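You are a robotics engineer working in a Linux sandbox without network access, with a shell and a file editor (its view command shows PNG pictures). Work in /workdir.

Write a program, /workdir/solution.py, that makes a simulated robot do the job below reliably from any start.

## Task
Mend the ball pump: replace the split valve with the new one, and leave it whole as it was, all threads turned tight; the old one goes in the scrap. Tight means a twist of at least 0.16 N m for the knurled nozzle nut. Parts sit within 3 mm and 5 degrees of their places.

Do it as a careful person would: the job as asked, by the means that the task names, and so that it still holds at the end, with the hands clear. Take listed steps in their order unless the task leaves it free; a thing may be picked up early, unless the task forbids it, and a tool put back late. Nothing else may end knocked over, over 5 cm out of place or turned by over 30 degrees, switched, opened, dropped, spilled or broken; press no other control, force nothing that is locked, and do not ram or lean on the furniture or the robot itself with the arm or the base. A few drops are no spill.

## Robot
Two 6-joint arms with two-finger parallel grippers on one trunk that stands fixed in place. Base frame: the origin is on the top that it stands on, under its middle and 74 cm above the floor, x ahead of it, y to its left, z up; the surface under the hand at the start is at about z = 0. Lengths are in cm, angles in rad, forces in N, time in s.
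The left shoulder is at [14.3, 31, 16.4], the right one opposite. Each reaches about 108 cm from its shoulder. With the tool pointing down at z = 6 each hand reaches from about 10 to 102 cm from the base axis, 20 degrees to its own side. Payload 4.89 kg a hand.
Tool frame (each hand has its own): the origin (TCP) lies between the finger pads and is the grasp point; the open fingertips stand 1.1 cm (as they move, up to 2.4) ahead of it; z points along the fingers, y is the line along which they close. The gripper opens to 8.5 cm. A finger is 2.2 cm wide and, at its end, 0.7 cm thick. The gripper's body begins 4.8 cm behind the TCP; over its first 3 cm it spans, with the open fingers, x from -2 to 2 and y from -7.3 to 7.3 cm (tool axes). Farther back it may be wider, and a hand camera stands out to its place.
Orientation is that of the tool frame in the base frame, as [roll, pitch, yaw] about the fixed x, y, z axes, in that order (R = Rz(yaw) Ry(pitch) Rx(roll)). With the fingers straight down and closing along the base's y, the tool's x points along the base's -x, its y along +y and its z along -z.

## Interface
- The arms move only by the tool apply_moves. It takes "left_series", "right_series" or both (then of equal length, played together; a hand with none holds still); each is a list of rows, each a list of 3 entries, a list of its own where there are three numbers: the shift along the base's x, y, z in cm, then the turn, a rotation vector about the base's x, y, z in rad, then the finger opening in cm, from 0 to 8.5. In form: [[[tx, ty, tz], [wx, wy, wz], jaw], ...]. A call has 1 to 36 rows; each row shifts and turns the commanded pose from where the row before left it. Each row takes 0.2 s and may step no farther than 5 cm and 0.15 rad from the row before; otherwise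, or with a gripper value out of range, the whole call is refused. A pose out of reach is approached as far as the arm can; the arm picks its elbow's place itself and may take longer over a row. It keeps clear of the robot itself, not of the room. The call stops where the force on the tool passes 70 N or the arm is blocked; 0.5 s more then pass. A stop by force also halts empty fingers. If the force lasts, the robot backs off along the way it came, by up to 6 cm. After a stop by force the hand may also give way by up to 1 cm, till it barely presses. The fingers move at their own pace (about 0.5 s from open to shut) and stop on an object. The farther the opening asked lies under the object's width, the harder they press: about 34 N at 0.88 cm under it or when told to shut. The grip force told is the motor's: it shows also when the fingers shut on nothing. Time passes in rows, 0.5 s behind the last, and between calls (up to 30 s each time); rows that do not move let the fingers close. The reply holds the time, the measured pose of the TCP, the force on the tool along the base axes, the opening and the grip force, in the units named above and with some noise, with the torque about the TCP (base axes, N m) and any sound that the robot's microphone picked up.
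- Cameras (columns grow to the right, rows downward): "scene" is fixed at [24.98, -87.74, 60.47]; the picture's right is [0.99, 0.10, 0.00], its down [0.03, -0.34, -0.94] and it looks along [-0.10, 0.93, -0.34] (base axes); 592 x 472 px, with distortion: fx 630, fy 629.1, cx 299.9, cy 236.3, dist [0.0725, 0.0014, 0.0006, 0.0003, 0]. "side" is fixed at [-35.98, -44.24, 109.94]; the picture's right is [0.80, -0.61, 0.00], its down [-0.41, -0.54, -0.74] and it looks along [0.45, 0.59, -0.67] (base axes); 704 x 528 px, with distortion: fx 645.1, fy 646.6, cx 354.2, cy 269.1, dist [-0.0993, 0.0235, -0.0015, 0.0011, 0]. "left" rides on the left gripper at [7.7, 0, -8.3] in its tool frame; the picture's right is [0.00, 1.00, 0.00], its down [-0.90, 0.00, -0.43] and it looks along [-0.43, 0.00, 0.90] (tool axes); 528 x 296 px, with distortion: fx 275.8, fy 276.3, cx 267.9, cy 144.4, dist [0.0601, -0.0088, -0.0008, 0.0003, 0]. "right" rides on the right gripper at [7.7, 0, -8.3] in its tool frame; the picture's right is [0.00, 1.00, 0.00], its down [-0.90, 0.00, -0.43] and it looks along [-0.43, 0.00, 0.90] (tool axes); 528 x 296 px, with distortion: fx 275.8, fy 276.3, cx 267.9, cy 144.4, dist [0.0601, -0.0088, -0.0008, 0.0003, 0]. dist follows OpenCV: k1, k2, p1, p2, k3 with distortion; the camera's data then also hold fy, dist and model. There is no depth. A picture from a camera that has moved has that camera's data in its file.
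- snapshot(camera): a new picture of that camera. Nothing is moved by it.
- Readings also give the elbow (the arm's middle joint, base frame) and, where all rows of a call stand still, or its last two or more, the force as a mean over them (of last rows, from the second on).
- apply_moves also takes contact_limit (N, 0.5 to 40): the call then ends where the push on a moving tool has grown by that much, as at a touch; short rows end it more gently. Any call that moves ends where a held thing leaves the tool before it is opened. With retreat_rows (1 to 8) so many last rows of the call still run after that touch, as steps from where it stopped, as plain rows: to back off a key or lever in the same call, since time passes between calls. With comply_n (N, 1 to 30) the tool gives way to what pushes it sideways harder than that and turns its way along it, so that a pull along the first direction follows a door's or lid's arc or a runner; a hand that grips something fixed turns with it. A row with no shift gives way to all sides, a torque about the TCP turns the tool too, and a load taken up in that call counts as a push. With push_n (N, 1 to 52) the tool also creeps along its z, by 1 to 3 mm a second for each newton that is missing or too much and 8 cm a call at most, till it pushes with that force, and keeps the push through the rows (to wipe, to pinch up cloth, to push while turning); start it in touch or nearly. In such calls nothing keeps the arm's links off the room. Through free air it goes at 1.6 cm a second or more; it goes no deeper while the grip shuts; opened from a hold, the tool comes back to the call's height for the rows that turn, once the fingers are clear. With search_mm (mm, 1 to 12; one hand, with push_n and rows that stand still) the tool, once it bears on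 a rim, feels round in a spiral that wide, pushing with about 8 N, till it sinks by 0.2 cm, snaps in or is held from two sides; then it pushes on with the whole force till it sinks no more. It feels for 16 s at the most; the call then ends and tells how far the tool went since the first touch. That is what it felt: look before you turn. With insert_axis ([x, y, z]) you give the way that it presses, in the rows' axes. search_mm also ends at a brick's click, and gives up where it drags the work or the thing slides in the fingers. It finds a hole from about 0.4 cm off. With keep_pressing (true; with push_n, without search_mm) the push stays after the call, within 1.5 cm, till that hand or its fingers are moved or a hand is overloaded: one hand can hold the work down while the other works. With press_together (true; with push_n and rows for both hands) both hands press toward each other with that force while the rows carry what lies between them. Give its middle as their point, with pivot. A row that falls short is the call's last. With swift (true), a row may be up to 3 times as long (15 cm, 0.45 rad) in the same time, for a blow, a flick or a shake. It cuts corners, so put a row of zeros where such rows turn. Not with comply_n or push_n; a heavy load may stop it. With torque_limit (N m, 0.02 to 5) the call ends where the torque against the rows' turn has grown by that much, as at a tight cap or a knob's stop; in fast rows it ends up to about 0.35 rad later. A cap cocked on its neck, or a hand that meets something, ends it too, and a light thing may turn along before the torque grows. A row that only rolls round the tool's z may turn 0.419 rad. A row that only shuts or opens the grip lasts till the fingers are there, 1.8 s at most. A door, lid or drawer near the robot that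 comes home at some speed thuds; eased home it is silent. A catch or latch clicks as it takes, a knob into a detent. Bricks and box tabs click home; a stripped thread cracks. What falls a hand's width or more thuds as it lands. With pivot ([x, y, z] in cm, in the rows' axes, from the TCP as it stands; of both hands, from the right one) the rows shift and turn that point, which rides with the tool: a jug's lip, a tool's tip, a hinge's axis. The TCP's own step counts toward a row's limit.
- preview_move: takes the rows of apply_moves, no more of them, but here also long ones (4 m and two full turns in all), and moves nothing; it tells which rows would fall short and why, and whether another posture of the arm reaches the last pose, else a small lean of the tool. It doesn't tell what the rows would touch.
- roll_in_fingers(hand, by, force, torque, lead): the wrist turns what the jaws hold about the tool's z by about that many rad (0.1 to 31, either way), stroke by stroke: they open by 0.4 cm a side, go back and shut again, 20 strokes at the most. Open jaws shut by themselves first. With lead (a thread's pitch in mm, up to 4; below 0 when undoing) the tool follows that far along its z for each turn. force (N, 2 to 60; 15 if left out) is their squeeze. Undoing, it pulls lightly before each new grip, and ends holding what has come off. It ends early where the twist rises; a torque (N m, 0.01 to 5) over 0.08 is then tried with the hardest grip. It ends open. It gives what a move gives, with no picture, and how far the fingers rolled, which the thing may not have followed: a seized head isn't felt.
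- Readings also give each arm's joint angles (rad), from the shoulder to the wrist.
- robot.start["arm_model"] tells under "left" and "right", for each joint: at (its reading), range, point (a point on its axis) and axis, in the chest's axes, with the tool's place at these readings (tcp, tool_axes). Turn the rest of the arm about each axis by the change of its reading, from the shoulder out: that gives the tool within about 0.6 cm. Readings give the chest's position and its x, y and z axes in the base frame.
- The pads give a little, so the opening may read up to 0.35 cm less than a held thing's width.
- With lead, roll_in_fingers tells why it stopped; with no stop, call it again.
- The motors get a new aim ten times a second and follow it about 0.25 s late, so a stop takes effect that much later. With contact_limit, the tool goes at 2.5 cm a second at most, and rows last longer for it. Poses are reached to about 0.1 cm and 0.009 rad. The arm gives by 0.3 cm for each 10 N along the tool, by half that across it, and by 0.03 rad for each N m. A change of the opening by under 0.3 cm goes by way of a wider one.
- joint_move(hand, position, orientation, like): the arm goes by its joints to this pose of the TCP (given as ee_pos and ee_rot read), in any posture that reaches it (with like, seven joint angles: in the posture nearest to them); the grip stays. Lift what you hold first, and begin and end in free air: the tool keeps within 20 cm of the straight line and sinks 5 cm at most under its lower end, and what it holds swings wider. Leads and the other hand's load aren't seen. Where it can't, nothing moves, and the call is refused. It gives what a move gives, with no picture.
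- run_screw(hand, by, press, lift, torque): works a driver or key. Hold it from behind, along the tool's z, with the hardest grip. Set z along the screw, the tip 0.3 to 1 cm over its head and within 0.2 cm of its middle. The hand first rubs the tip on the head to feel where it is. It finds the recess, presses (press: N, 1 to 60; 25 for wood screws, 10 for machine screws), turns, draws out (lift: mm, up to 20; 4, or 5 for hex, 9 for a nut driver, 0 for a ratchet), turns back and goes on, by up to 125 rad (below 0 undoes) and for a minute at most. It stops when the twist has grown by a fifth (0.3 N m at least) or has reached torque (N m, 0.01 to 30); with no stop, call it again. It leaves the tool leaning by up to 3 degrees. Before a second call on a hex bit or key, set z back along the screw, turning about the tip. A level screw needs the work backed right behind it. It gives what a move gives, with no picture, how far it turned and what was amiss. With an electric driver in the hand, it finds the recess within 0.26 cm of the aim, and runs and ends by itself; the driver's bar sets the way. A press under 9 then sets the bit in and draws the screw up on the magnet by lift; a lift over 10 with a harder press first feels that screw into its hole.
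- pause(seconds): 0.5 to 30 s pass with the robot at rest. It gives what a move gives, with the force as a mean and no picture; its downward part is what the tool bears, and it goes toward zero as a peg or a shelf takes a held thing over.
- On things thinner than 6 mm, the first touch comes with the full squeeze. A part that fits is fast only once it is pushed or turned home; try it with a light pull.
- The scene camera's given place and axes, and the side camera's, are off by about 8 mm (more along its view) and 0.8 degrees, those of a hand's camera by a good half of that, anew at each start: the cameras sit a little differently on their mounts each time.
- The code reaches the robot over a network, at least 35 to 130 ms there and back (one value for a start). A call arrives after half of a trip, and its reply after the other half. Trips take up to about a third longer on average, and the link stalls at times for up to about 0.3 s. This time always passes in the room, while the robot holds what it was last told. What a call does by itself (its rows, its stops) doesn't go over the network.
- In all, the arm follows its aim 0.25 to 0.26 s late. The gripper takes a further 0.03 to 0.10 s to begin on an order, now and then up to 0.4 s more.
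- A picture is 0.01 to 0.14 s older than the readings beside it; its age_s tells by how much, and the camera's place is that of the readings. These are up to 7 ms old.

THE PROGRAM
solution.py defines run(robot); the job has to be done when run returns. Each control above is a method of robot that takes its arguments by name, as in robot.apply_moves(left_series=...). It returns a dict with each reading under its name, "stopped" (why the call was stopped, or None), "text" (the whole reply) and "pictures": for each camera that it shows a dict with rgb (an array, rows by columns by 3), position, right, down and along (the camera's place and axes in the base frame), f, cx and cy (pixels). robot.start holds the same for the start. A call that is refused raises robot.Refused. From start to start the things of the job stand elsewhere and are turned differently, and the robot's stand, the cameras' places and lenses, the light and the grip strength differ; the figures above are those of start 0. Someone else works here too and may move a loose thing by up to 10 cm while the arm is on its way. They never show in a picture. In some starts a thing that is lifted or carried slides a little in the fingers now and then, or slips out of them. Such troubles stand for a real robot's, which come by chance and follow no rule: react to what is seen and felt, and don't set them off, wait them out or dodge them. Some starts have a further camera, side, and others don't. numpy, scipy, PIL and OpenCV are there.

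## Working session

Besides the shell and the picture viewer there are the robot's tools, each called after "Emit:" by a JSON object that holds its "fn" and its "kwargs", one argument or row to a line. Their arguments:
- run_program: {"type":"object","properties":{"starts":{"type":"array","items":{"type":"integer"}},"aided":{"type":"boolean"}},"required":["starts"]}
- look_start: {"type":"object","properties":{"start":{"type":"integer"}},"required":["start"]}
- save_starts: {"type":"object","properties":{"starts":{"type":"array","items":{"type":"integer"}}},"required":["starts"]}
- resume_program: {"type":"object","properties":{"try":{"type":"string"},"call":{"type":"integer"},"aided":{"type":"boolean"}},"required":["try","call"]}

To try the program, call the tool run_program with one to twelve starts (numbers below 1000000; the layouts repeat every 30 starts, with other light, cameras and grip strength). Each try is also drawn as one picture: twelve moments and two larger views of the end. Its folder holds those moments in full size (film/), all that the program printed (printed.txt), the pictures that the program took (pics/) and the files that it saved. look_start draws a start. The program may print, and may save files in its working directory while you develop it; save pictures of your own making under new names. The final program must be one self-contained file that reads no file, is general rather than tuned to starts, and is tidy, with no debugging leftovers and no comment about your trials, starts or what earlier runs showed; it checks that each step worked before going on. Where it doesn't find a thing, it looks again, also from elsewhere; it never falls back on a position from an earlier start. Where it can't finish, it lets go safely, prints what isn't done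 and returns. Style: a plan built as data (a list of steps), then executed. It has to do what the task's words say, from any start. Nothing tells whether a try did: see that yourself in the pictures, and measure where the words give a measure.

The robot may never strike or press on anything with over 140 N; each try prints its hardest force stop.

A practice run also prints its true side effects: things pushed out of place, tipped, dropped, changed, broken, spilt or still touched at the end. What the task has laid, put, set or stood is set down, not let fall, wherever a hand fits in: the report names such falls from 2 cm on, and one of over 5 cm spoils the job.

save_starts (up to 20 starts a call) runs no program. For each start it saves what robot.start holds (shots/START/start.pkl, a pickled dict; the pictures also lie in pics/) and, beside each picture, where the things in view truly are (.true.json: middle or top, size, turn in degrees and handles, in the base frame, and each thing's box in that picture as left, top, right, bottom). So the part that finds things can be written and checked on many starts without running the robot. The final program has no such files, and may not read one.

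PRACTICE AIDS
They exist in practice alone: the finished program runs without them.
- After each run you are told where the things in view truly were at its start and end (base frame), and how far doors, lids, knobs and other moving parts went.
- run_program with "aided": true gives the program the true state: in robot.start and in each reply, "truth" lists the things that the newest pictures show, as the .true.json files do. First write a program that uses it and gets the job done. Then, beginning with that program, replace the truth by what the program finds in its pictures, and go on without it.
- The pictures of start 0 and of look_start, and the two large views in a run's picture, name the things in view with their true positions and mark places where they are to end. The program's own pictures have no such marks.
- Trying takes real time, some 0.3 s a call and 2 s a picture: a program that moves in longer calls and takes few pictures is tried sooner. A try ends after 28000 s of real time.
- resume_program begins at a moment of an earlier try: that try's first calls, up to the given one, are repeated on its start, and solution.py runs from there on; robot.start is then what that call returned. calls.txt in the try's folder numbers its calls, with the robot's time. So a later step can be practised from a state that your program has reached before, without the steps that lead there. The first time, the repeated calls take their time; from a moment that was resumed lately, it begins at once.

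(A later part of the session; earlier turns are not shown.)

```bash
cd /workdir && cat src/motion.py src/things.py
```

```text
from collections import Counter, namedtuple
from dataclasses import dataclass
from itertools import chain, combinations, product

import cv2
import numpy as np
from scipy.optimize import least_squares
from scipy.spatial.transform import Rotation

UP = np.array([0.0, 0.0, 1.0])


class Setback(Exception):
    """An attempt at a step has not worked."""


# ---------------------------------------------------------------- geometry

def unit(v):
    return np.asarray(v, float) / np.linalg.norm(v)


def turn(vector):
    return Rotation.from_rotvec(vector).as_matrix()


def turn_between(a, b):
    """Rotation vector that takes the orientation a to b."""
    return Rotation.from_matrix(b @ a.T).as_rotvec()


def level(angle):
    return np.array([np.cos(angle), np.sin(angle), 0.0])


def at_height(p, z):
    return np.array([p[0], p[1], z], float)


def raised(pose, height):
    return pose[0] + height * UP, pose[1]


def backed(pose, distance):
    return pose[0] - distance * pose[1][:, 2], pose[1]


def apart(a, b):
    """Distance of two points as seen from above."""
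    return float(np.hypot(a[0] - b[0], a[1] - b[1]))


def pointing_down(heading, lean=0.0):
    """Tool orientation whose camera faces `heading`, the fingers leant that way by `lean`."""
    return turn(heading * UP) @ turn([0, -lean, 0]) @ np.diag([-1.0, 1.0, -1.0])


class Block:
    """An obstacle: a box whose upright edges may be rounded, up to a cylinder."""

    def __init__(self, centre, half, radius=0.0, axes=np.eye(3)):
        self.centre, self.half = np.array(centre, float), np.array(half, float)
        self.radius, self.axes = radius, axes

    def distance(self, points):
        q = np.abs((points - self.centre) @ self.axes) - self.half
        flat = np.hypot(np.maximum(q[:, 0], 0), np.maximum(q[:, 1], 0))
        flat += np.minimum(q[:, :2].max(axis=1), 0) - self.radius
        outside = np.hypot(np.maximum(flat, 0), np.maximum(q[:, 2], 0))
        return outside + np.minimum(np.maximum(flat, q[:, 2]), 0)

    def outline(self):
        """Points that span it."""
        corners = np.array(list(product((-1, 1), repeat=3))) * self.half
        rim = self.radius * np.array([level(k * np.pi / 6) for k in range(12)])
        return self.centre + (corners[:, None] + rim).reshape(-1, 3) @ self.axes.T


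def column(p, radius, height):
    return Block(at_height(p, height / 2), [0, 0, height / 2], radius)


# ---------------------------------------------------------------- the robot's own build

RIGHT_FOOT, LEFT_FOOT = np.array([6.0, -42.0, 0.0]), np.array([6.0, 42.0, 0.0])
SHOULDER = RIGHT_FOOT + 16.4 * UP
UPPER_ARM, FOREARM, STRETCH_LIMIT = 42.5, 39.2, 80.7
WRIST_ASIDE, WRIST_LINK, TOOL_LENGTH = 13.4, 10.0, 24.2
ROLL_LIMIT = 2.85
FINGERTIP = 2.38
WIDE_OPEN = 8.5
ROBOT_BLOCKS = [
    column(LEFT_FOOT, 7.6, 24),
    column([0, 0], 5.6, 8),
    Block([-2.5, 0, 9.5], [10, 3.3, 1.8]),
    Block([-8, 0, 42], [0, 0, 34], 2.6, turn([0, -0.23, 0])),
]


def wrist_axes(p, z):
    """The right arm's sideways axis and its last link but one, for a tool at p along z."""
    reach = p - TOOL_LENGTH * z - RIGHT_FOOT
    pan = np.arctan2(reach[1], reach[0]) - np.arcsin(min(1, WRIST_ASIDE / np.hypot(*reach[:2])))
    aside = level(pan + np.pi / 2)
    return aside, unit(np.cross(z, aside))


def arm_span(p, R):
    """From the right shoulder to the far end of the forearm."""
    aside, link = wrist_axes(p, R[:, 2])
    return p - TOOL_LENGTH * R[:, 2] - WRIST_LINK * link - WRIST_ASIDE * aside - SHOULDER


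def within_reach(pose):
    """The pose, drawn toward the shoulder if the arm doesn't get that far."""
    span = arm_span(*pose)
    return pose[0] - max(0, np.linalg.norm(span) - STRETCH_LIMIT) * unit(span), pose[1]


def wrist_roll(p, R):
    link = wrist_axes(p, R[:, 2])[1]
    return np.arctan2(np.cross(R[:, 0], link) @ R[:, 2], -link @ R[:, 0])


def between(a, b, share):
    """The pose a share of the way from a to b that keeps the wrist's roll inside its range."""
    p = a[0] + share * (b[0] - a[0])
    z = unit(a[1][:, 2] + share * (b[1][:, 2] - a[1][:, 2]))
    roll = (1 - share) * wrist_roll(*a) + share * wrist_roll(*b)
    x = -turn(roll * z) @ wrist_axes(p, z)[1]
    return p, np.column_stack([x, np.cross(z, x), z])


def poses_along(a, b, step=4.0, eased=False):
    """The rows' poses from a to b; eased, they start and end slowly."""
    spin = max(np.linalg.norm(turn_between(a[1], b[1])), abs(wrist_roll(*b) - wrist_roll(*a)))
    count = int(np.ceil(max(np.linalg.norm(b[0] - a[0]) / step, spin / 0.14, 0.1) * (1.5 if eased else 1)))
    while True:
        shares = np.arange(1, count) / count
        if eased:
            shares = shares ** 2 * (3 - 2 * shares)
        poses = [a] + [between(a, b, share) for share in shares] + [b]
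        if all(np.linalg.norm(turn_between(u[1], v[1])) < 0.145 for u, v in zip(poses, poses[1:])):
            return poses[1:]
        count += 1 + count // 8


def finger_balls(p, R, jaw):
    """Balls (x, y, z, radius) that fill the two pads."""
    tip = FINGERTIP - 1.3 * (jaw / WIDE_OPEN) ** 3
    balls = np.array([[x, side * (jaw / 2 + 0.4), tip - back, 0.5]
                      for side in (-1, 1) for x in (-0.65, 0.65) for back in (0.5, 1.5, 2.5)])
    return np.column_stack([balls[:, :3] @ R.T + p, balls[:, 3]])


def body_balls(p, R, jaw):
    """Balls (x, y, z, radius) that fill the right gripper behind its pads, the wrist and the forearm."""
    balls = [[0, 0, -7, 2.4], [8.2, 0, -9.8, 2.1], [5.3, 0, -11, 1.2], [-4.2, 0, -10.2, 2.2]]
    balls += [[0, 0, z, 4.0] for z in (-12, -15, -18, -21, -24, -27)]
    for side in (-1, 1):
        balls += [[0, side * (jaw / 2 + 1.3), -2.8, 1.9], [0, side * (jaw / 4 + 3.3), -5.2, 2.0],
                  [0, side * 4.6, -8, 2.1]]
    balls = np.array(balls, float)
    balls[:, :3] = balls[:, :3] @ R.T + p
    aside, link = wrist_axes(p, R[:, 2])
    span = arm_span(p, R)
    inner, length = SHOULDER + span, np.linalg.norm(span)
    outer = inner + WRIST_ASIDE * aside
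    bend = np.arccos(np.clip((FOREARM ** 2 + length ** 2 - UPPER_ARM ** 2) / (2 * FOREARM * length), -1, 1))
    to_elbow = -turn(bend * aside) @ unit(span)
    links = [outer + k * link for k in (-2, 4)] + [inner + k * aside for k in (-1.5, 4, 9)]
    links += [inner + k * to_elbow for k in range(6, 36, 6)]
    return np.vstack([balls, np.column_stack([links, np.full(len(links), 4.6)])])


def gap(balls, blocks):
    return min([(b.distance(balls[:, :3]) - balls[:, 3]).min() for b in blocks], default=np.inf)


def tool_pose(model, joints):
    """The tool's pose in the chest's axes at these joint angles."""
    R, p = np.eye(3), np.zeros(3)
    for axis, point, change in zip(model['axis'], model['point'], np.subtract(joints, model['at'])):
        step = turn(change * np.array(axis))
        p, R = p + R @ (point - step @ point), R @ step
    return p + R @ model['tcp'], R @ np.transpose(model['tool_axes'])


def as_rows(poses, jaw):
    return [[(b[0] - a[0]).tolist(), turn_between(a[1], b[1]).tolist(), float(jaw)]
            for a, b in zip(poses, poses[1:])]


class Hand:
    """One arm. It keeps track of the commanded pose, from which the rows count."""

    def __init__(self, robot, side):
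        self.robot, self.side, self.reply = robot, side, robot.start
        self.aim = self.pose
        self.jaw = min(WIDE_OPEN, self.reading('width'))

    def reading(self, name):
        return np.array(self.reply[f'{self.side}_{name}'], float)

    @property
    def pose(self):
        return self.reading('ee_pos'), Rotation.from_euler('xyz', self.reading('ee_rot')).as_matrix()

    @property
    def stopped(self):
        return self.reply['stopped'] or ''

    def miss(self, goal):
        p, R = self.pose
        return max(np.linalg.norm(p - goal[0]), 15 * np.linalg.norm(turn_between(goal[1], R)))

    def play(self, poses, **options):
        self.reply = self.robot.apply_moves(**{f'{self.side}_series': as_rows(poses, self.jaw)}, **options)

    def follow(self, poses, rest=1, **options):
        """Goes through the poses, then stands for `rest` rows. Tells whether it got there."""
        poses = [self.aim] + list(poses)
        poses += [poses[-1]] * rest
        for first in range(0, len(poses) - 1, 36):
            stretch = poses[first:first + 37]
            goal = stretch[-1]
            self.play(stretch, **options)
            if not self.stopped and not options and self.miss(goal) > 0.22:
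                self.play([goal] * 3)
            if self.stopped or self.miss(goal) > 0.5:
                self.aim = self.pose
                return False
            p, R = self.pose
            self.aim = goal[0] + 0.3 * (p - goal[0]), turn(0.3 * turn_between(goal[1], R)) @ goal[1]
        return True

    def move(self, p, R=None, step=3.0, **options):
        """A straight move. With a contact limit it goes at an even pace, else eased."""
        goal = np.array(p, float), self.aim[1] if R is None else R
        return self.follow(poses_along(self.aim, goal, step, eased=not options), **options)

    def can_follow(self, poses):
        """Asks the robot whether the arm gets through these poses without meeting itself."""
        poses = [self.aim] + list(poses)
        if len(poses) > 37:
            poses = [poses[i] for i in np.linspace(0, len(poses) - 1, 37).round().astype(int)]
        reply = self.robot.preview_move(**{f'{self.side}_series': as_rows(poses, self.jaw)})
        return 'fall short' not in reply['text']

    def set_jaw(self, jaw):
        self.jaw = float(np.clip(jaw, 0, WIDE_OPEN))
        self.follow([], rest=3)

    def feel_in(self, push, width):
        """Presses down and feels round for the hole."""
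        self.follow([], rest=5, push_n=push, search_mm=width)
        self.aim = self.pose

    def roll(self, **options):
        """Turns what is between the fingers, stroke by stroke. Tells how far they rolled."""
        self.reply = self.robot.roll_in_fingers(hand=self.side, **options)
        self.aim = self.pose
        return abs(self.reply['fingers rolled'])

    def sweep_joints(self, postures):
        """Goes through the postures, each joint at an even pace."""
        model = self.robot.start['arm_model'][self.side]
        poses = [tool_pose(model, self.reading('joint angles'))]
        for a, b in zip([self.reading('joint angles')] + postures, postures):
            count = max(1, int(np.abs(np.subtract(b, a)).max() / 0.055 + 1))
            poses += [tool_pose(model, q) for q in np.linspace(a, b, count + 1)[1:]]
        shift, twist = self.aim[0] - poses[0][0], self.aim[1] @ poses[0][1].T
        return self.follow([(p + shift, twist @ R) for p, R in poses[1:]])


# ---------------------------------------------------------------- the things of the job

Place = namedtuple('Place', 'foot axis')
Solid = namedtuple('Solid', 'owner material points')


def posture(place):
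    return 'upright' if place.axis[2] > 0.7 else 'inverted' if place.axis[2] < -0.7 else 'lying'


def by_its_ends(axis):
    """Whether the fingers close along this axis, given in the tool's frame."""
    return abs(axis[1]) > 0.7


def yaw_of(vector):
    return float(np.arctan2(vector[1], vector[0]))


def circle(centre, axis, radius):
    across = unit(np.cross(axis, [1, 0, 0] if abs(axis[0]) < 0.7 else [0, 1, 0]))
    angles = np.linspace(0, 2 * np.pi, 20, endpoint=False)[:, None]
    return centre + radius * (np.cos(angles) * across + np.sin(angles) * np.cross(axis, across))


def oblong(centre, yaw, length, width):
    corners = [[i * length / 2, j * width / 2, 0] for i in (-1, 1) for j in (-1, 1)]
    return centre + corners @ turn(yaw * UP).T


@dataclass(eq=False)
class Part:
    """A turned part. Heights count from its foot."""
    name: str
    sections: list        # from the foot up: material and rings as (height, radius)
    width: float          # where the fingers hold it
    grip: float           # height of the fingertips
    seat: float           # height of its foot over the table when it is in the pump
    rest: float = 0.0     # it lies this much over its seat until it is screwed down
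    bore: tuple = ()      # radius of the hole through it, at its foot and at its top
    droop: float = 0.0    # lying on its side, its top end points down by this angle

    @property
    def height(self):
        return self.sections[-1][1][-1][0]

    @property
    def radius(self):
        return max(r for _, rings in self.sections for _, r in rings)

    @property
    def material(self):
        return self.sections[0][0]

    def middle(self, place):
        return place.foot + self.height / 2 * place.axis

    def widths(self, axis):
        """The least and the most that it measures between the pads, with this axis in the tool's frame."""
        return (min(self.width, self.height), self.height) if by_its_ends(axis) else (self.width, 2 * self.radius)

    def lying(self, middle, yaw, floor):
        axis = np.cos(self.droop) * level(yaw) - np.sin(self.droop) * UP
        return Place(at_height(at_height(middle, 0) - self.height / 2 * axis, floor + self.radius), axis)

    def reversed(self, place):
        return Place(place.foot + self.height * place.axis, -place.axis)

    def outline(self, place):
        return np.vstack([circle(place.foot + h * place.axis, place.axis, r)
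                          for _, rings in self.sections for h, r in rings])

    def solids(self, place, eye):
        """Its convex pieces, the one farthest from the eye first."""
        foot, axis = place
        pieces = [Solid(self, material, np.vstack([circle(foot + h * axis, axis, r) for h, r in rings]))
                  for material, rings in self.sections]
        if (eye - self.middle(place)) @ axis < 0:
            pieces.reverse()
        if self.bore:
            ends = [circle(foot + h * axis, axis, r) for h, r in zip((0, self.height), self.bore)]
            pieces.append(Solid(self, 'hole', np.vstack(ends)))
        return pieces


VALVE_RINGS = [(0, 0.55), (0.15, 0.7), (2.25, 0.7), (2.4, 0.55)]
OLD_VALVE = Part('split valve', [('brown', VALVE_RINGS)], width=1.4, grip=1.42, seat=13.6)
NEW_VALVE = Part('new valve', [('green', VALVE_RINGS)], width=1.4, grip=1.42, seat=13.6)
NOZZLE = Part('nozzle', [('brass', [(0, 1.15), (0.25, 1.15)]),
                         ('brass', [(0.25, 0.95), (2.25, 0.95), (2.75, 0.5)]),
                         ('brass', [(2.75, 0.5), (3.7, 0.45)]),
                         ('black', [(3.7, 0.4), (4.1, 0.4), (4.9, 0.18)])],
              width=1.9, grip=0.5, seat=14.8, droop=0.11)
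NUT = Part('nozzle nut', [('black', [(0, 1.62), (1.8, 1.62)])],
           width=3.25, grip=0.25, seat=13.9, rest=0.48, bore=(1.2, 1.0))
HEAD_TOP, NECK_TOP, FLANGE_TOP = 13.6, 14.8, 15.05
PITCH_MM, THREAD_ANGLE, TIGHT_TWIST = 1.6, 6 * np.pi, 0.25
WORKING_RANGE, ROLLING_RANGE = 36, 60
PLATE_SIZE, HOLDER_SIZE, SCREW_SPACING = (13.2, 8.6, 0.6), (9.2, 4.4, 2.6), (11.37, 6.82, 0.8)
TRAY_SIZE, TRAY_FLOOR = (12.0, 9.0, 2.8), 0.4
LEAFLET_LEAN, LEAFLET_WIDTH, LEAFLET_LENGTH = 0.49, 42.0, 30.0


def rests_upside_down(lift):
    """Upside down, the nut comes to rest this far over its seat, with its lip on the nozzle's flange."""
    return -0.35 < NUT.seat + lift - FLANGE_TOP < 0.4


def pump_solids(spot, yaw, stack, eye, lift=0.0):
    """The pump's head with these parts on it, the last one raised by `lift`, in the order of painting."""
    def drum(owner, material, radius, low, high):
        return Solid(owner, material, np.vstack([circle(at_height(spot, z), UP, radius) for z in (low, high)]))

    head = [oblong(at_height(spot, z), yaw, 3.3, 3.3) for z in (12.6, HEAD_TOP)]
    solids = [Solid('head', 'black', np.vstack(head)), drum('neck', 'brass', 1.2, HEAD_TOP, NECK_TOP),
              drum('bore', 'dark', 0.75, NECK_TOP, NECK_TOP)]
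    for part in stack:
        foot = at_height(spot, part.seat + (lift if part is stack[-1] else 0))
        if part is NOZZLE:
            solids += NOZZLE.solids(Place(foot, UP), eye)
        elif part is NUT:
            top = foot[2] + NUT.height
            solids.append(drum(NUT, 'black', NUT.radius, foot[2], top))
            if rests_upside_down(lift):
                solids.append(drum(NOZZLE, 'brass', NUT.bore[0], top, top))
            solids.append(drum(NOZZLE, 'brass', 0.95, top, max(top, NECK_TOP + 2.25)))
            solids += NOZZLE.solids(Place(at_height(spot, NECK_TOP), UP), eye)[2:]
        else:
            solids.append(drum(part, part.material, 0.68, max(NECK_TOP, foot[2]), foot[2] + part.height - 0.07))
    return solids


def box(spot, yaw, size):
    return Block(at_height(spot, size[2] / 2), np.array(size) / 2, 0, turn(yaw * UP))


def tray_solids(x, y, yaw):
    corners = [oblong([x, y, z], yaw, TRAY_SIZE[0] - 0.2, TRAY_SIZE[1] - 0.2) for z in (0, TRAY_SIZE[2])]
    return [Solid('tray', 'red', np.vstack(corners))]


class Bench:
    """Where the things on the table were last seen."""

    def __init__(self):
        self.plate = None     # middle and yaw of the plate that holds the pump
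        self.pump = None      # the pump's axis at its top, where it has some play
        self.stack = []       # the parts on the pump, from the bottom up
        self.lift = 0.0       # how far the uppermost is over its seat
        self.loose = {}       # the places of parts that are neither on the pump nor in the hand
        self.tray = None      # middle and yaw
        self.leaflet = None   # middle of the lower edge, yaw and width

    def mounted(self, part):
        """The place of a part on the pump."""
        lift = self.lift if part is self.stack[-1] and self.lift > 0.2 else 0.0
        place = Place(at_height(self.pump, part.seat + lift), UP)
        return part.reversed(place) if part is NUT and rests_upside_down(lift) else place

    def places(self):
        return {**self.loose, **{part: self.mounted(part) for part in self.stack}}

    def seated(self, part):
        return part in self.stack and (part is not self.stack[-1] or self.lift < part.rest + 0.25)

    def floor(self, p):
        """The height of what a thing at p stands on."""
        for thing, size, height in ((self.tray, TRAY_SIZE, TRAY_FLOOR), (self.plate, HOLDER_SIZE, HOLDER_SIZE[2]),
                                    (self.plate, PLATE_SIZE, PLATE_SIZE[2])):
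            if thing and np.all(np.abs((p - thing[0]) @ turn(thing[1] * UP))[:2] < np.array(size[:2]) / 2):
                return height
        return 0.0

    def tall_things(self):
        blocks = list(ROBOT_BLOCKS)
        if self.plate:
            blocks += [column(self.pump, 2.2, HEAD_TOP), column(self.pump, 1.2, NECK_TOP)]
        if self.leaflet:
            edge, yaw, width = self.leaflet
            axes = turn(yaw * UP) @ turn([0, LEAFLET_LEAN, 0])
            half = np.array([4.0, width / 2, LEAFLET_LENGTH / 2])
            blocks.append(Block(edge + axes @ (half * [1, 0, 1]), half, 0, axes))
        return blocks

    def screens(self):
        """Convex bodies behind which the table cannot be seen."""
        blocks = self.tall_things() + [column(self.pump, part.radius, part.seat + part.height + 0.6) for part in self.stack]
        return [block.outline() for block in blocks]

    def low_things(self):
        """Convex bodies on which a part may stand."""
        things = (self.plate, PLATE_SIZE), (self.plate, HOLDER_SIZE), (self.tray, TRAY_SIZE)
        return [box(*thing, size).outline() for thing, size in things if thing]

    def obstacles(self, but=None):
        blocks = self.tall_things()
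        if self.plate:
            blocks += [box(*self.plate, PLATE_SIZE), box(*self.plate, HOLDER_SIZE)]
        if self.tray:
            middle, axes = at_height(self.tray[0], TRAY_SIZE[2] / 2), turn(self.tray[1] * UP)
            for k, side in product((0, 1), (-1, 1)):
                half = np.array(TRAY_SIZE) / 2
                centre = middle + side * (half[k] - 0.2) * axes[:, k]
                half[k] = 0.25
                blocks.append(Block(centre, half, 0, axes))
        for part, place in self.places().items():
            if part is not but:
                middle = part.middle(place)
                reach = part.radius if posture(place) != 'lying' else max(part.radius, part.height / 2)
                blocks.append(column(middle, reach, middle[2] + (part.height / 2 if posture(place) != 'lying' else part.radius)))
        return blocks
```

```bash
cd /workdir && cat src/vision.py
```

```text
# ---------------------------------------------------------------- seeing

def ramp(x, zero, one):
    return np.clip((x - zero) / (one - zero), 0, 1)


def table_colour(rgb):
    """The commonest colour in the middle of a picture of the table."""
    pixels = cv2.blur(rgb, (5, 5))[20:190:2, 110:-110:2].reshape(-1, 3) + 1.0
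    tint = np.log(pixels[:, [0, 2]] / pixels[:, [1]])
    centre = np.median(tint, axis=0)
    for reach in (0.1, 0.06, 0.04, 0.03, 0.03):
        near = np.linalg.norm(tint - centre, axis=1) < reach
        centre = tint[near].mean(axis=0)
    return np.median(pixels[near, 1]) * np.exp([centre[0], 0, centre[1]])


class Camera:
    """The right hand's camera: its lens, its mount on the tool and how the table looks to it."""

    def __init__(self, picture, tool):
        p, R = tool
        self.focal = np.array([picture['f'], picture['fy']])
        self.centre = np.array([picture['cx'], picture['cy']])
        self.distortion = np.array(picture['dist'], float)
        self.given = ((picture['position'] - p) @ R,
                      R.T @ np.column_stack([picture[name] for name in ('right', 'down', 'along')]))
        self.table = table_colour(picture['rgb'])
        self.correct(np.zeros(6))

    def correct(self, error):
        self.place, self.axes = self.given[0] + error[:3], self.given[1] @ turn(error[3:6])

    def pose_to_see(self, target, distance, heading, slant):
        """The tool pose from which the target, seen at this slant from the vertical, is clear of the fingers."""
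        sight = self.axes @ unit([0, -0.1, 1])
        R = pointing_down(heading, slant - np.arctan2(-sight[0], sight[2]))
        return target - R @ (self.place + distance * sight), R


class View:
    """One picture, and the means to measure in it."""

    def __init__(self, camera, rgb, tool, jaw):
        self.camera, self.rgb, self.tool = camera, rgb, tool
        self.size = rgb.shape[:2]
        self.hidden = self.cover(self.fingers(jaw))
        self.maps = {}

    @property
    def eye(self):
        return self.tool[0] + self.tool[1] @ self.camera.place

    def depth(self, points):
        return (points - self.eye) @ self.tool[1] @ self.camera.axes[:, 2]

    def project(self, points):
        q = (points - self.eye) @ self.tool[1] @ self.camera.axes
        x, y = np.moveaxis(q[..., :2] / np.maximum(q[..., 2:], 0.5), -1, 0)
        k1, k2, p1, p2, k3 = self.camera.distortion
        rr = np.minimum(x * x + y * y, 2.0)
        gain = 1 + rr * (k1 + rr * (k2 + rr * k3)) + 2 * (p1 * y + p2 * x)
        return np.stack([x * gain + p2 * rr, y * gain + p1 * rr], -1) * self.camera.focal + self.camera.centre

    def rays(self, pixels):
        flat = (np.reshape(pixels, (-1, 1, 2)) - self.camera.centre) / self.camera.focal
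        flat = cv2.undistortPoints(flat, np.eye(3), self.camera.distortion)[:, 0]
        rays = np.column_stack([flat, np.ones(len(flat))]) @ (self.tool[1] @ self.camera.axes).T
        return rays / np.linalg.norm(rays, axis=1, keepdims=True)

    def on_level(self, pixels, z):
        rays = self.rays(pixels)
        return self.eye + rays * (z - self.eye[2]) / np.minimum(rays[:, 2:], -0.05)

    def from_above(self, image, centre, z, reach, step):
        """The image laid on the level z round the centre: rows along y, columns along x."""
        ticks = np.arange(-round(reach / step), round(reach / step) + 1) * step
        grid = np.stack(np.meshgrid(centre[0] + ticks, centre[1] + ticks, [z]), -1)[:, :, 0]
        pixels = self.project(grid).astype(np.float32)
        return cv2.remap(image.astype(np.float32), pixels[..., 0], pixels[..., 1], cv2.INTER_LINEAR)

    def fingers(self, jaw):
        """Convex pieces round the gripper's pads and links."""
        tip = FINGERTIP - 1.3 * (jaw / WIDE_OPEN) ** 3
        pad = [(0.05, tip + 0.15), (0.95, tip + 0.15), (1.5, tip - 2.5), (0.05, -3)]
        link = [(0.1, tip - 2.4), (2.9, tip - 2.6), (5.2, tip - 5.5), (5, -6), (0.1, -6)]
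        p, R = self.tool
        return [p + np.array([[x, side * (jaw / 2 + y), z] for y, z in outline for x in (-1.3, 1.3)]) @ R.T
                for side in (-1, 1) for outline in (pad, link)]

    def cover(self, bodies):
        """The pixels that these convex bodies cover. What is behind the camera is cut off."""
        mask = np.zeros(self.size, np.uint8)
        for points in bodies:
            ahead = self.depth(points)[:, None] - 1
            seen = ahead[:, 0] > 0
            if seen.any():
                share = ahead[seen, None] / (ahead[seen, None] - ahead[~seen])
                cuts = points[seen, None] + share * (points[~seen] - points[seen, None])
                pixels = self.project(np.vstack([points[seen], cuts.reshape(-1, 3)]))
                cv2.fillConvexPoly(mask, cv2.convexHull(pixels.round().astype(np.int32)), 1)
        return mask > 0

    def likeness(self, material):
        """For each pixel, from 0 to 1, how much it looks like this material."""
        if material not in self.maps:
            colour = cv2.GaussianBlur((self.rgb / self.camera.table).astype(np.float32), (0, 0), 0.7) + 0.02
            red, blue = np.log(colour[..., 0] / colour[..., 1]), np.log(colour[..., 2] / colour[..., 1])
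            light = colour.max(axis=2)
            around = cv2.blur(cv2.dilate(np.minimum(light, 1), np.ones((31, 31))), (31, 31))
            shade = light / np.maximum(around, 0.5)
            dark = ramp(shade, 0.55, 0.3)
            tests = {
                'table': [ramp(abs(red), 0.09, 0.05), ramp(abs(blue + 0.04), 0.13, 0.09), ramp(light, 0.25, 0.35)],
                'green': [ramp(red, -0.2, -0.55), ramp(blue, 0.0, -0.15)],
                'red': [ramp(red, 0.25, 0.5), ramp(blue, -0.35, -0.2)],
                'blue': [ramp(blue, 0.25, 0.35), ramp(red, -0.15, -0.3)],
                'brass': [ramp(blue, -0.12, -0.34), ramp(abs(red - 0.1), 0.3, 0.17), ramp(light, 0.08, 0.16)],
                'brown': [ramp(red, 0.03, 0.11), ramp(red, 0.7, 0.55), ramp(blue, -0.03, -0.11),
                          ramp(blue + 1.2 * red, -0.28, -0.16)],
                'dark': [dark],
                'black': [dark, ramp(np.hypot(red, blue), 0.5, 0.3)],
                'sheen': [ramp(shade, 0.85, 0.7), ramp(blue - red, 0.06, 0.12), ramp(np.hypot(red, blue), 0.25, 0.19)],
            }
            self.maps = {name: np.prod(factors, axis=0) for name, factors in tests.items()}
            self.maps['hole'] = np.ones(self.size)
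            self.maps['black'] = np.maximum(self.maps['black'], self.maps['sheen'])
            self.maps['brass'] = np.maximum(self.maps['brass'], 0.6 * ramp(light, 1.15, 1.35) * (blue < -0.03))
        return self.maps[material]

    def blobs(self, material, hidden):
        """The patches of this material: their pixels, as columns and rows."""
        mask = ((self.likeness(material) > 0.5) & ~self.hidden & ~hidden).astype(np.uint8)
        count, labels, stats, _ = cv2.connectedComponentsWithStats(cv2.morphologyEx(mask, cv2.MORPH_CLOSE, np.ones((3, 3))))
        return [np.argwhere(labels == k)[:, ::-1] for k in range(1, count) if stats[k, cv2.CC_STAT_AREA] >= 12]


class Canvas:
    """The piece of a view round a thing, on which models of the thing are painted and compared."""

    def __init__(self, view, solids, margin, hidden=False):
        self.view = view
        points = np.vstack([solid.points for solid in solids])
        pixels = view.project(points)
        border = margin * view.camera.focal[0] / np.linalg.norm(points.mean(axis=0) - view.eye) + 3
        last = np.array(view.size[::-1])
        self.corner = np.clip(pixels.min(axis=0) - border, 0, last - 2).astype(int)
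        far = np.clip(pixels.max(axis=0) + border, self.corner + 2, last).astype(int)
        self.window = np.s_[self.corner[1]:far[1], self.corner[0]:far[0]]
        self.zoom = int(np.clip(300 // (far - self.corner).max(), 1, 5))
        self.open = self.enlarged(~(view.hidden | hidden))
        self.votes = {}

    def enlarged(self, image):
        return cv2.resize(image[self.window].astype(np.float32), None, fx=self.zoom, fy=self.zoom)

    def paint(self, solids):
        """For each pixel the number, from 1 on, of the solid that shows there."""
        labels = np.zeros(self.open.shape, np.uint8)
        for number, solid in enumerate(solids, 1):
            pixels = (self.view.project(solid.points) - self.corner + 0.5) * self.zoom - 0.5
            pixels = np.clip(16 * pixels, -1e6, 1e6).round().astype(np.int32)
            if solid.material == 'hole':
                ends = [cv2.fillConvexPoly(np.zeros_like(labels), end, 1, shift=4) for end in np.split(pixels, 2)]
                labels[(ends[0] & ends[1]) > 0] = number
            else:
                cv2.fillConvexPoly(labels, cv2.convexHull(pixels), number, shift=4)
        return labels

    def balance(self, solids, owner=None):
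        """The pixels that agree with the model less those that don't; of all solids, or of one owner's."""
        labels, total = self.paint(solids), 0.0
        for number, solid in enumerate(solids, 1):
            if owner in (None, solid.owner):
                if solid.material not in self.votes:
                    self.votes[solid.material] = (2 * self.enlarged(self.view.likeness(solid.material)) - 1) * self.open
                mask = cv2.compare(labels, number, cv2.CMP_EQ)
                total += cv2.countNonZero(mask) * cv2.mean(self.votes[solid.material], mask)[0]
        return total / self.zoom ** 2

    def agreement(self, solids, owner=None):
        """From -1 to 1: how well the picture bears the model out."""
        painted = np.isin(self.paint(solids), [k for k, solid in enumerate(solids, 1) if owner in (None, solid.owner)])
        seen = max(self.open[painted].sum(), 0.6 * painted.sum(), 20 * self.zoom ** 2)
        return self.balance(solids, owner) * self.zoom ** 2 / seen

    def fit(self, model, guess, steps, halvings=5):
        """The parameters near the guess at which the model matches best."""
        best, steps = np.array(guess, float), np.array(steps, float)
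        top = self.balance(model(best))
        moves = [np.array(move) for move in product((0, -1, 1), repeat=len(best)) if 0 < np.abs(move).sum() <= 2]
        for _ in range(halvings):
            for _ in range(6):
                scores = [self.balance(model(best + move * steps)) for move in moves]
                if max(scores) <= top:
                    break
                best, top = best + moves[np.argmax(scores)] * steps, max(scores)
            steps /= 2
        return best


def find_screws(view, centre, yaws, reach):
    """The holder plate's middle and yaw as this view has them, and its four screws' pixels (NaN if not seen)."""
    step, height = 0.06, SCREW_SPACING[2]
    ticks = np.arange(-11, 12) * step
    spot = ramp(np.hypot(*np.meshgrid(ticks, ticks)), 0.48, 0.36).astype(np.float32)
    light = view.from_above(view.rgb[..., :2].mean(axis=2), centre, height, reach + 8.5, step)
    light += np.random.default_rng(0).normal(0, 4, light.shape).astype(np.float32)
    match = cv2.matchTemplate(light, spot, cv2.TM_CCOEFF_NORMED)
    middle, span = len(match) // 2, round(reach / step)
    wide = cv2.dilate(np.maximum(match, 0), np.ones((5, 5))) ** 2

    def window(image, offset, half):
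        x, y = (offset[:2] / step).round().astype(int) + middle
        return image[y - half:y + half + 1, x - half:x + half + 1]

    sums = [sum(window(wide, corner, span) for corner in oblong(np.zeros(3), yaw, *SCREW_SPACING[:2])) for yaw in yaws]
    k, row, column_ = np.unravel_index(np.argmax(sums), np.shape(sums))
    shift = np.array([column_ - span, row - span, 0]) * step
    pixels = np.full((4, 2), np.nan)
    for i, corner in enumerate(oblong(shift, yaws[k], *SCREW_SPACING[:2])):
        patch = window(match, corner, 7)
        if patch.max() > 0.65:
            weights = np.maximum(patch - 0.8 * patch.max(), 0)
            offset = [(weights.sum(axis=a) * np.arange(-7, 8)).sum() / weights.sum() for a in (0, 1)]
            point = at_height(centre[:2] + ((corner[:2] / step).round() + offset) * step, height)
            pixels[i] = view.project(point)
    return at_height(centre, 0) + shift, yaws[k], pixels


def calibrate(camera, sightings, centre, yaw):
    """Corrects the camera's mount so that all sightings of the screws agree.

    Returns the plate's middle and yaw, and the typical miss in pixels."""
    def misses(x):
        camera.correct(x)
        screws = oblong([x[6], x[7], SCREW_SPACING[2] + x[9]], x[8], *SCREW_SPACING[:2])
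        seen = np.concatenate([(view.project(screws) - pixels).ravel() for view, pixels in sightings])
        return np.concatenate([seen[np.isfinite(seen)], 0.4 * x[:3], 25 * x[3:6], 3 * x[9:]])

    x = np.r_[np.zeros(6), centre[:2], yaw, 0]
    for scale in (2.0, 0.4):
        x = least_squares(misses, x, loss='cauchy', f_scale=scale).x
    return at_height(x[6:8], 0), x[8], np.median(np.abs(misses(x)[:-7]))


def points_in_space(views):
    """The points on which the features of two views agree."""
    sift, features, points = cv2.SIFT_create(contrastThreshold=0.02), [], [np.zeros((0, 3))]
    for view in views:
        grey = cv2.GaussianBlur(view.rgb[..., 1], (0, 0), 0.6) / view.camera.table[1]
        grey = np.clip(200 * np.sqrt(grey), 0, 255).astype(np.uint8)
        keys, looks = sift.detectAndCompute(grey, (~view.hidden).astype(np.uint8))
        if len(keys) > 1:
            features.append((view.eye, view.rays([key.pt for key in keys]), np.sqrt(looks / looks.sum(axis=1)[:, None])))
    for (eye, rays, looks), (other_eye, other_rays, other_looks) in combinations(features, 2):
        distance = np.sqrt(np.maximum(2 - 2 * looks @ other_looks.T, 0))
        nearest = np.sort(distance, axis=1)
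        clear = nearest[:, 0] < 0.85 * nearest[:, 1]
        a, b, base = rays[clear], other_rays[distance.argmin(axis=1)[clear]], other_eye - eye
        normal = np.cross(a, b)
        angle = np.maximum(np.linalg.norm(normal, axis=1), 1e-6)
        depth = (np.cross(base, b) * normal).sum(axis=1) / angle ** 2
        met = (angle > 0.15) & (depth > 5) & (np.abs(normal @ base) / angle < 0.004 * depth)
        points.append(eye + a[met] * depth[met, None])
    return np.vstack(points)


def find_leaflet(points, pump):
    """The leaflet as the slanted plane that holds most points: its lower edge's middle, yaw and width at the most."""
    far = np.hypot(*(points - pump)[:, :2].T)
    points = points[(points[:, 2] > 1.5) & (points[:, 2] < 27) & (far > 9) & (far < 48)]
    best = 12, None, None
    for yaw in np.arange(0, 2 * np.pi, 0.015):
        edge = points @ (level(yaw) - np.tan(LEAFLET_LEAN) * UP)
        together = np.abs(edge[:, None] - edge) < 0.4
        counts = together.sum(axis=1) * (edge > pump @ level(yaw))
        if counts.max(initial=0) > best[0]:
            best = counts.max(), yaw, points[together[counts.argmax()]]
    _, yaw, sheet = best
    if sheet is None:
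        return None
    edge = np.median(sheet @ (level(yaw) - np.tan(LEAFLET_LEAN) * UP))
    left, right = np.percentile(sheet @ level(yaw + np.pi / 2), [2, 98])
    width = max(LEAFLET_WIDTH, 2 * LEAFLET_WIDTH - (right - left))
    return edge * level(yaw) + (left + right) / 2 * level(yaw + np.pi / 2), yaw, width


def find_plate(view, bench):
    """The middle and yaw of the plate under the pump: a blue patch with four screws round it."""
    for pixels in sorted(view.blobs('blue', view.cover(bench.screens())), key=len, reverse=True)[:8]:
        guess = view.on_level(pixels.mean(axis=0), HOLDER_SIZE[2])[0]
        middle, yaw, screws = find_screws(view, guess, np.arange(0, np.pi, 0.035), 4.5)
        if np.isfinite(screws).all() and view.from_above(view.likeness('table'), middle, 1, 2.5, 0.5).mean() < 0.5:
            return middle, yaw
    return None


def find_tray(view, bench, held=()):
    """The middle and yaw of the scrap tray."""
    hidden = view.cover(bench.screens() + list(held))
    for pixels in sorted(view.blobs('red', hidden), key=len, reverse=True)[:3]:
        (x, y), sides, angle = cv2.minAreaRect(view.on_level(pixels, 2.0)[:, :2].astype(np.float32))
        if 6 < min(sides) and 9 < max(sides) < 18:
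            guess = [x, y, np.radians(angle) + (np.pi / 2 if sides[0] < sides[1] else 0)]
            canvas = Canvas(view, tray_solids(*guess), 3, hidden)
            x, y, yaw = canvas.fit(lambda q: tray_solids(*q), guess, [0.8, 0.8, 0.15], 4)
            if canvas.agreement(tray_solids(x, y, yaw)) > 0.7:
                return np.array([x, y, 0]), yaw
    return None


def refit(canvas, part, place, halvings=5):
    """The place near this one, in the same posture, at which the part best matches the picture."""
    lying = posture(place) == 'lying'

    def moved(x):
        swing, middle = turn(x[2] * UP) if lying else np.eye(3), part.middle(place)
        return Place(middle + at_height(x, 0) + swing @ (place.foot - middle), swing @ place.axis)

    steps = [0.3, 0.3, 0.2] if lying else [0.3, 0.3]
    return moved(canvas.fit(lambda x: part.solids(moved(x), canvas.view.eye), np.zeros(len(steps)), steps, halvings))


def check_place(view, bench, part, place):
    """The part's exact place if it is still about there."""
    canvases = [Canvas(view, part.solids(place, view.eye), 1.5, view.cover(bodies)) for bodies in (bench.screens(), [])]
    place = refit(canvases[0], part, place)
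    return place if any(canvas.agreement(part.solids(place, view.eye)) > 0.45 for canvas in canvases) else None


def shows_dimple(view, place):
    """Whether the upper end of a standing valve is darker in its middle, as only its top is."""
    top = place.foot + NEW_VALVE.height * UP
    face = np.log(view.from_above(view.rgb.mean(axis=2), top, top[2], 0.6, 0.04) + 4)
    ticks = np.arange(-15, 16) * 0.04
    radii = [np.hypot(*np.meshgrid(ticks - x, ticks - y)) for x, y in product(ticks[12:19:2], repeat=2)]
    return max(np.median(face[(r > 0.33) & (r < 0.47)]) - face[r < 0.24].mean() for r in radii) > 0.12


def stands_free(view, bench, part, place):
    """From 0 to 1: how much of what shows round the place is table."""
    scale = view.camera.focal[0] / np.linalg.norm(place.foot - view.eye)
    away = cv2.distanceTransform((~view.cover([part.outline(place)])).astype(np.uint8), cv2.DIST_L2, 3) / scale
    ring = (away > 0.4) & (away < 2.5) & ~view.hidden & ~view.cover(bench.screens() + bench.low_things())
    return (view.likeness('table')[ring].sum() + 5) / (ring.sum() + 5)


def sight_part(view, bench, part, centre, reach):
    """Where the picture may show the loose part, within reach of the centre: each place with its certainty."""
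    hidden, sightings = view.cover(bench.screens()), []
    for pixels in view.blobs(part.material, hidden):
        spot = view.on_level(pixels.mean(axis=0), 1.1)[0]
        size = len(pixels) * (view.depth(spot) / view.camera.focal[0]) ** 2 / (2 * part.radius * part.height)
        if not 0.25 < size < 3 or apart(spot, centre) > reach:
            continue
        floor = bench.floor(spot)
        spot = view.on_level(pixels.mean(axis=0), floor + 1.1)[0]
        yaws = np.arange(0, 2 * np.pi if part.droop else np.pi, np.pi / 4)
        places = [Place(at_height(spot, floor), UP)] + [part.lying(spot, yaw, floor) for yaw in yaws]
        canvas = Canvas(view, part.solids(places[0], view.eye), 3, hidden)

        def merit(place):
            return canvas.balance(part.solids(place, view.eye))

        lying = max((refit(canvas, part, place, 1) for place in places[1:]), key=merit)
        place = max(refit(canvas, part, places[0]), refit(canvas, part, lying), key=merit)
        sightings.append((min(canvas.agreement(part.solids(place, view.eye)), merit(place) / len(pixels)), place))
    return sightings


def leads_in(views, bench, part, reach):
    """The places round the pump at which these distant views may show the part, the likeliest first."""
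    leads = [(certainty * ramp(stands_free(view, bench, part, place), 0.55, 0.85), place)
             for view in views for certainty, place in sight_part(view, bench, part, bench.pump, reach)]
    return [place for certainty, place in sorted(leads, key=lambda lead: -lead[0]) if certainty > 0.25]


def sight_pump(view, bench, stack, held=()):
    """For this stack of parts: the pump's axis, the uppermost part's lift and the certainty."""
    def model(x):
        return pump_solids(x, bench.plate[1], stack, view.eye, x[2] if len(x) > 2 else 0)

    hidden = cv2.dilate(view.cover(held).astype(np.uint8), np.ones((5, 5))) > 0
    guess = list(bench.pump[:2]) + ([0.2] if stack and not held else [])
    canvas = Canvas(view, model(guess), 1.6, hidden)
    x = canvas.fit(model, guess, [0.2, 0.2, 0.4][:len(guess)])
    certainty = canvas.agreement(model(x), stack[-1] if stack else 'neck')
    if not stack and not held:
        certainty = min(certainty, canvas.agreement(model(x), 'bore'))
    return at_height(x, 0), x[2] if len(x) > 2 else 0.0, certainty


def nozzle_lift(view, bench):
    """How far the nozzle's stem and tip stand over their usual height."""
    def model(x):
        return NOZZLE.solids(Place(at_height(bench.pump, NOZZLE.seat + x[0]), UP), view.eye)[2:]

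    canvas = Canvas(view, model([1]), 2)
    return max((canvas.fit(model, [lift], [0.3], 3) for lift in (0, 2)), key=lambda x: canvas.balance(model(x)))[0]


def is_bare(view, spot, held):
    """Whether nothing but table shows round the spot."""
    seen = view.cover([circle(spot, UP, 2.5)]) & ~view.hidden
    seen &= cv2.dilate(view.cover(held).astype(np.uint8), np.ones((9, 9))) == 0
    things = np.max([view.likeness(material) for material in ('green', 'red', 'brass', 'brown', 'black')], axis=0)
    return (things[seen] > 0.6).sum() <= 0.08 * seen.sum()
```

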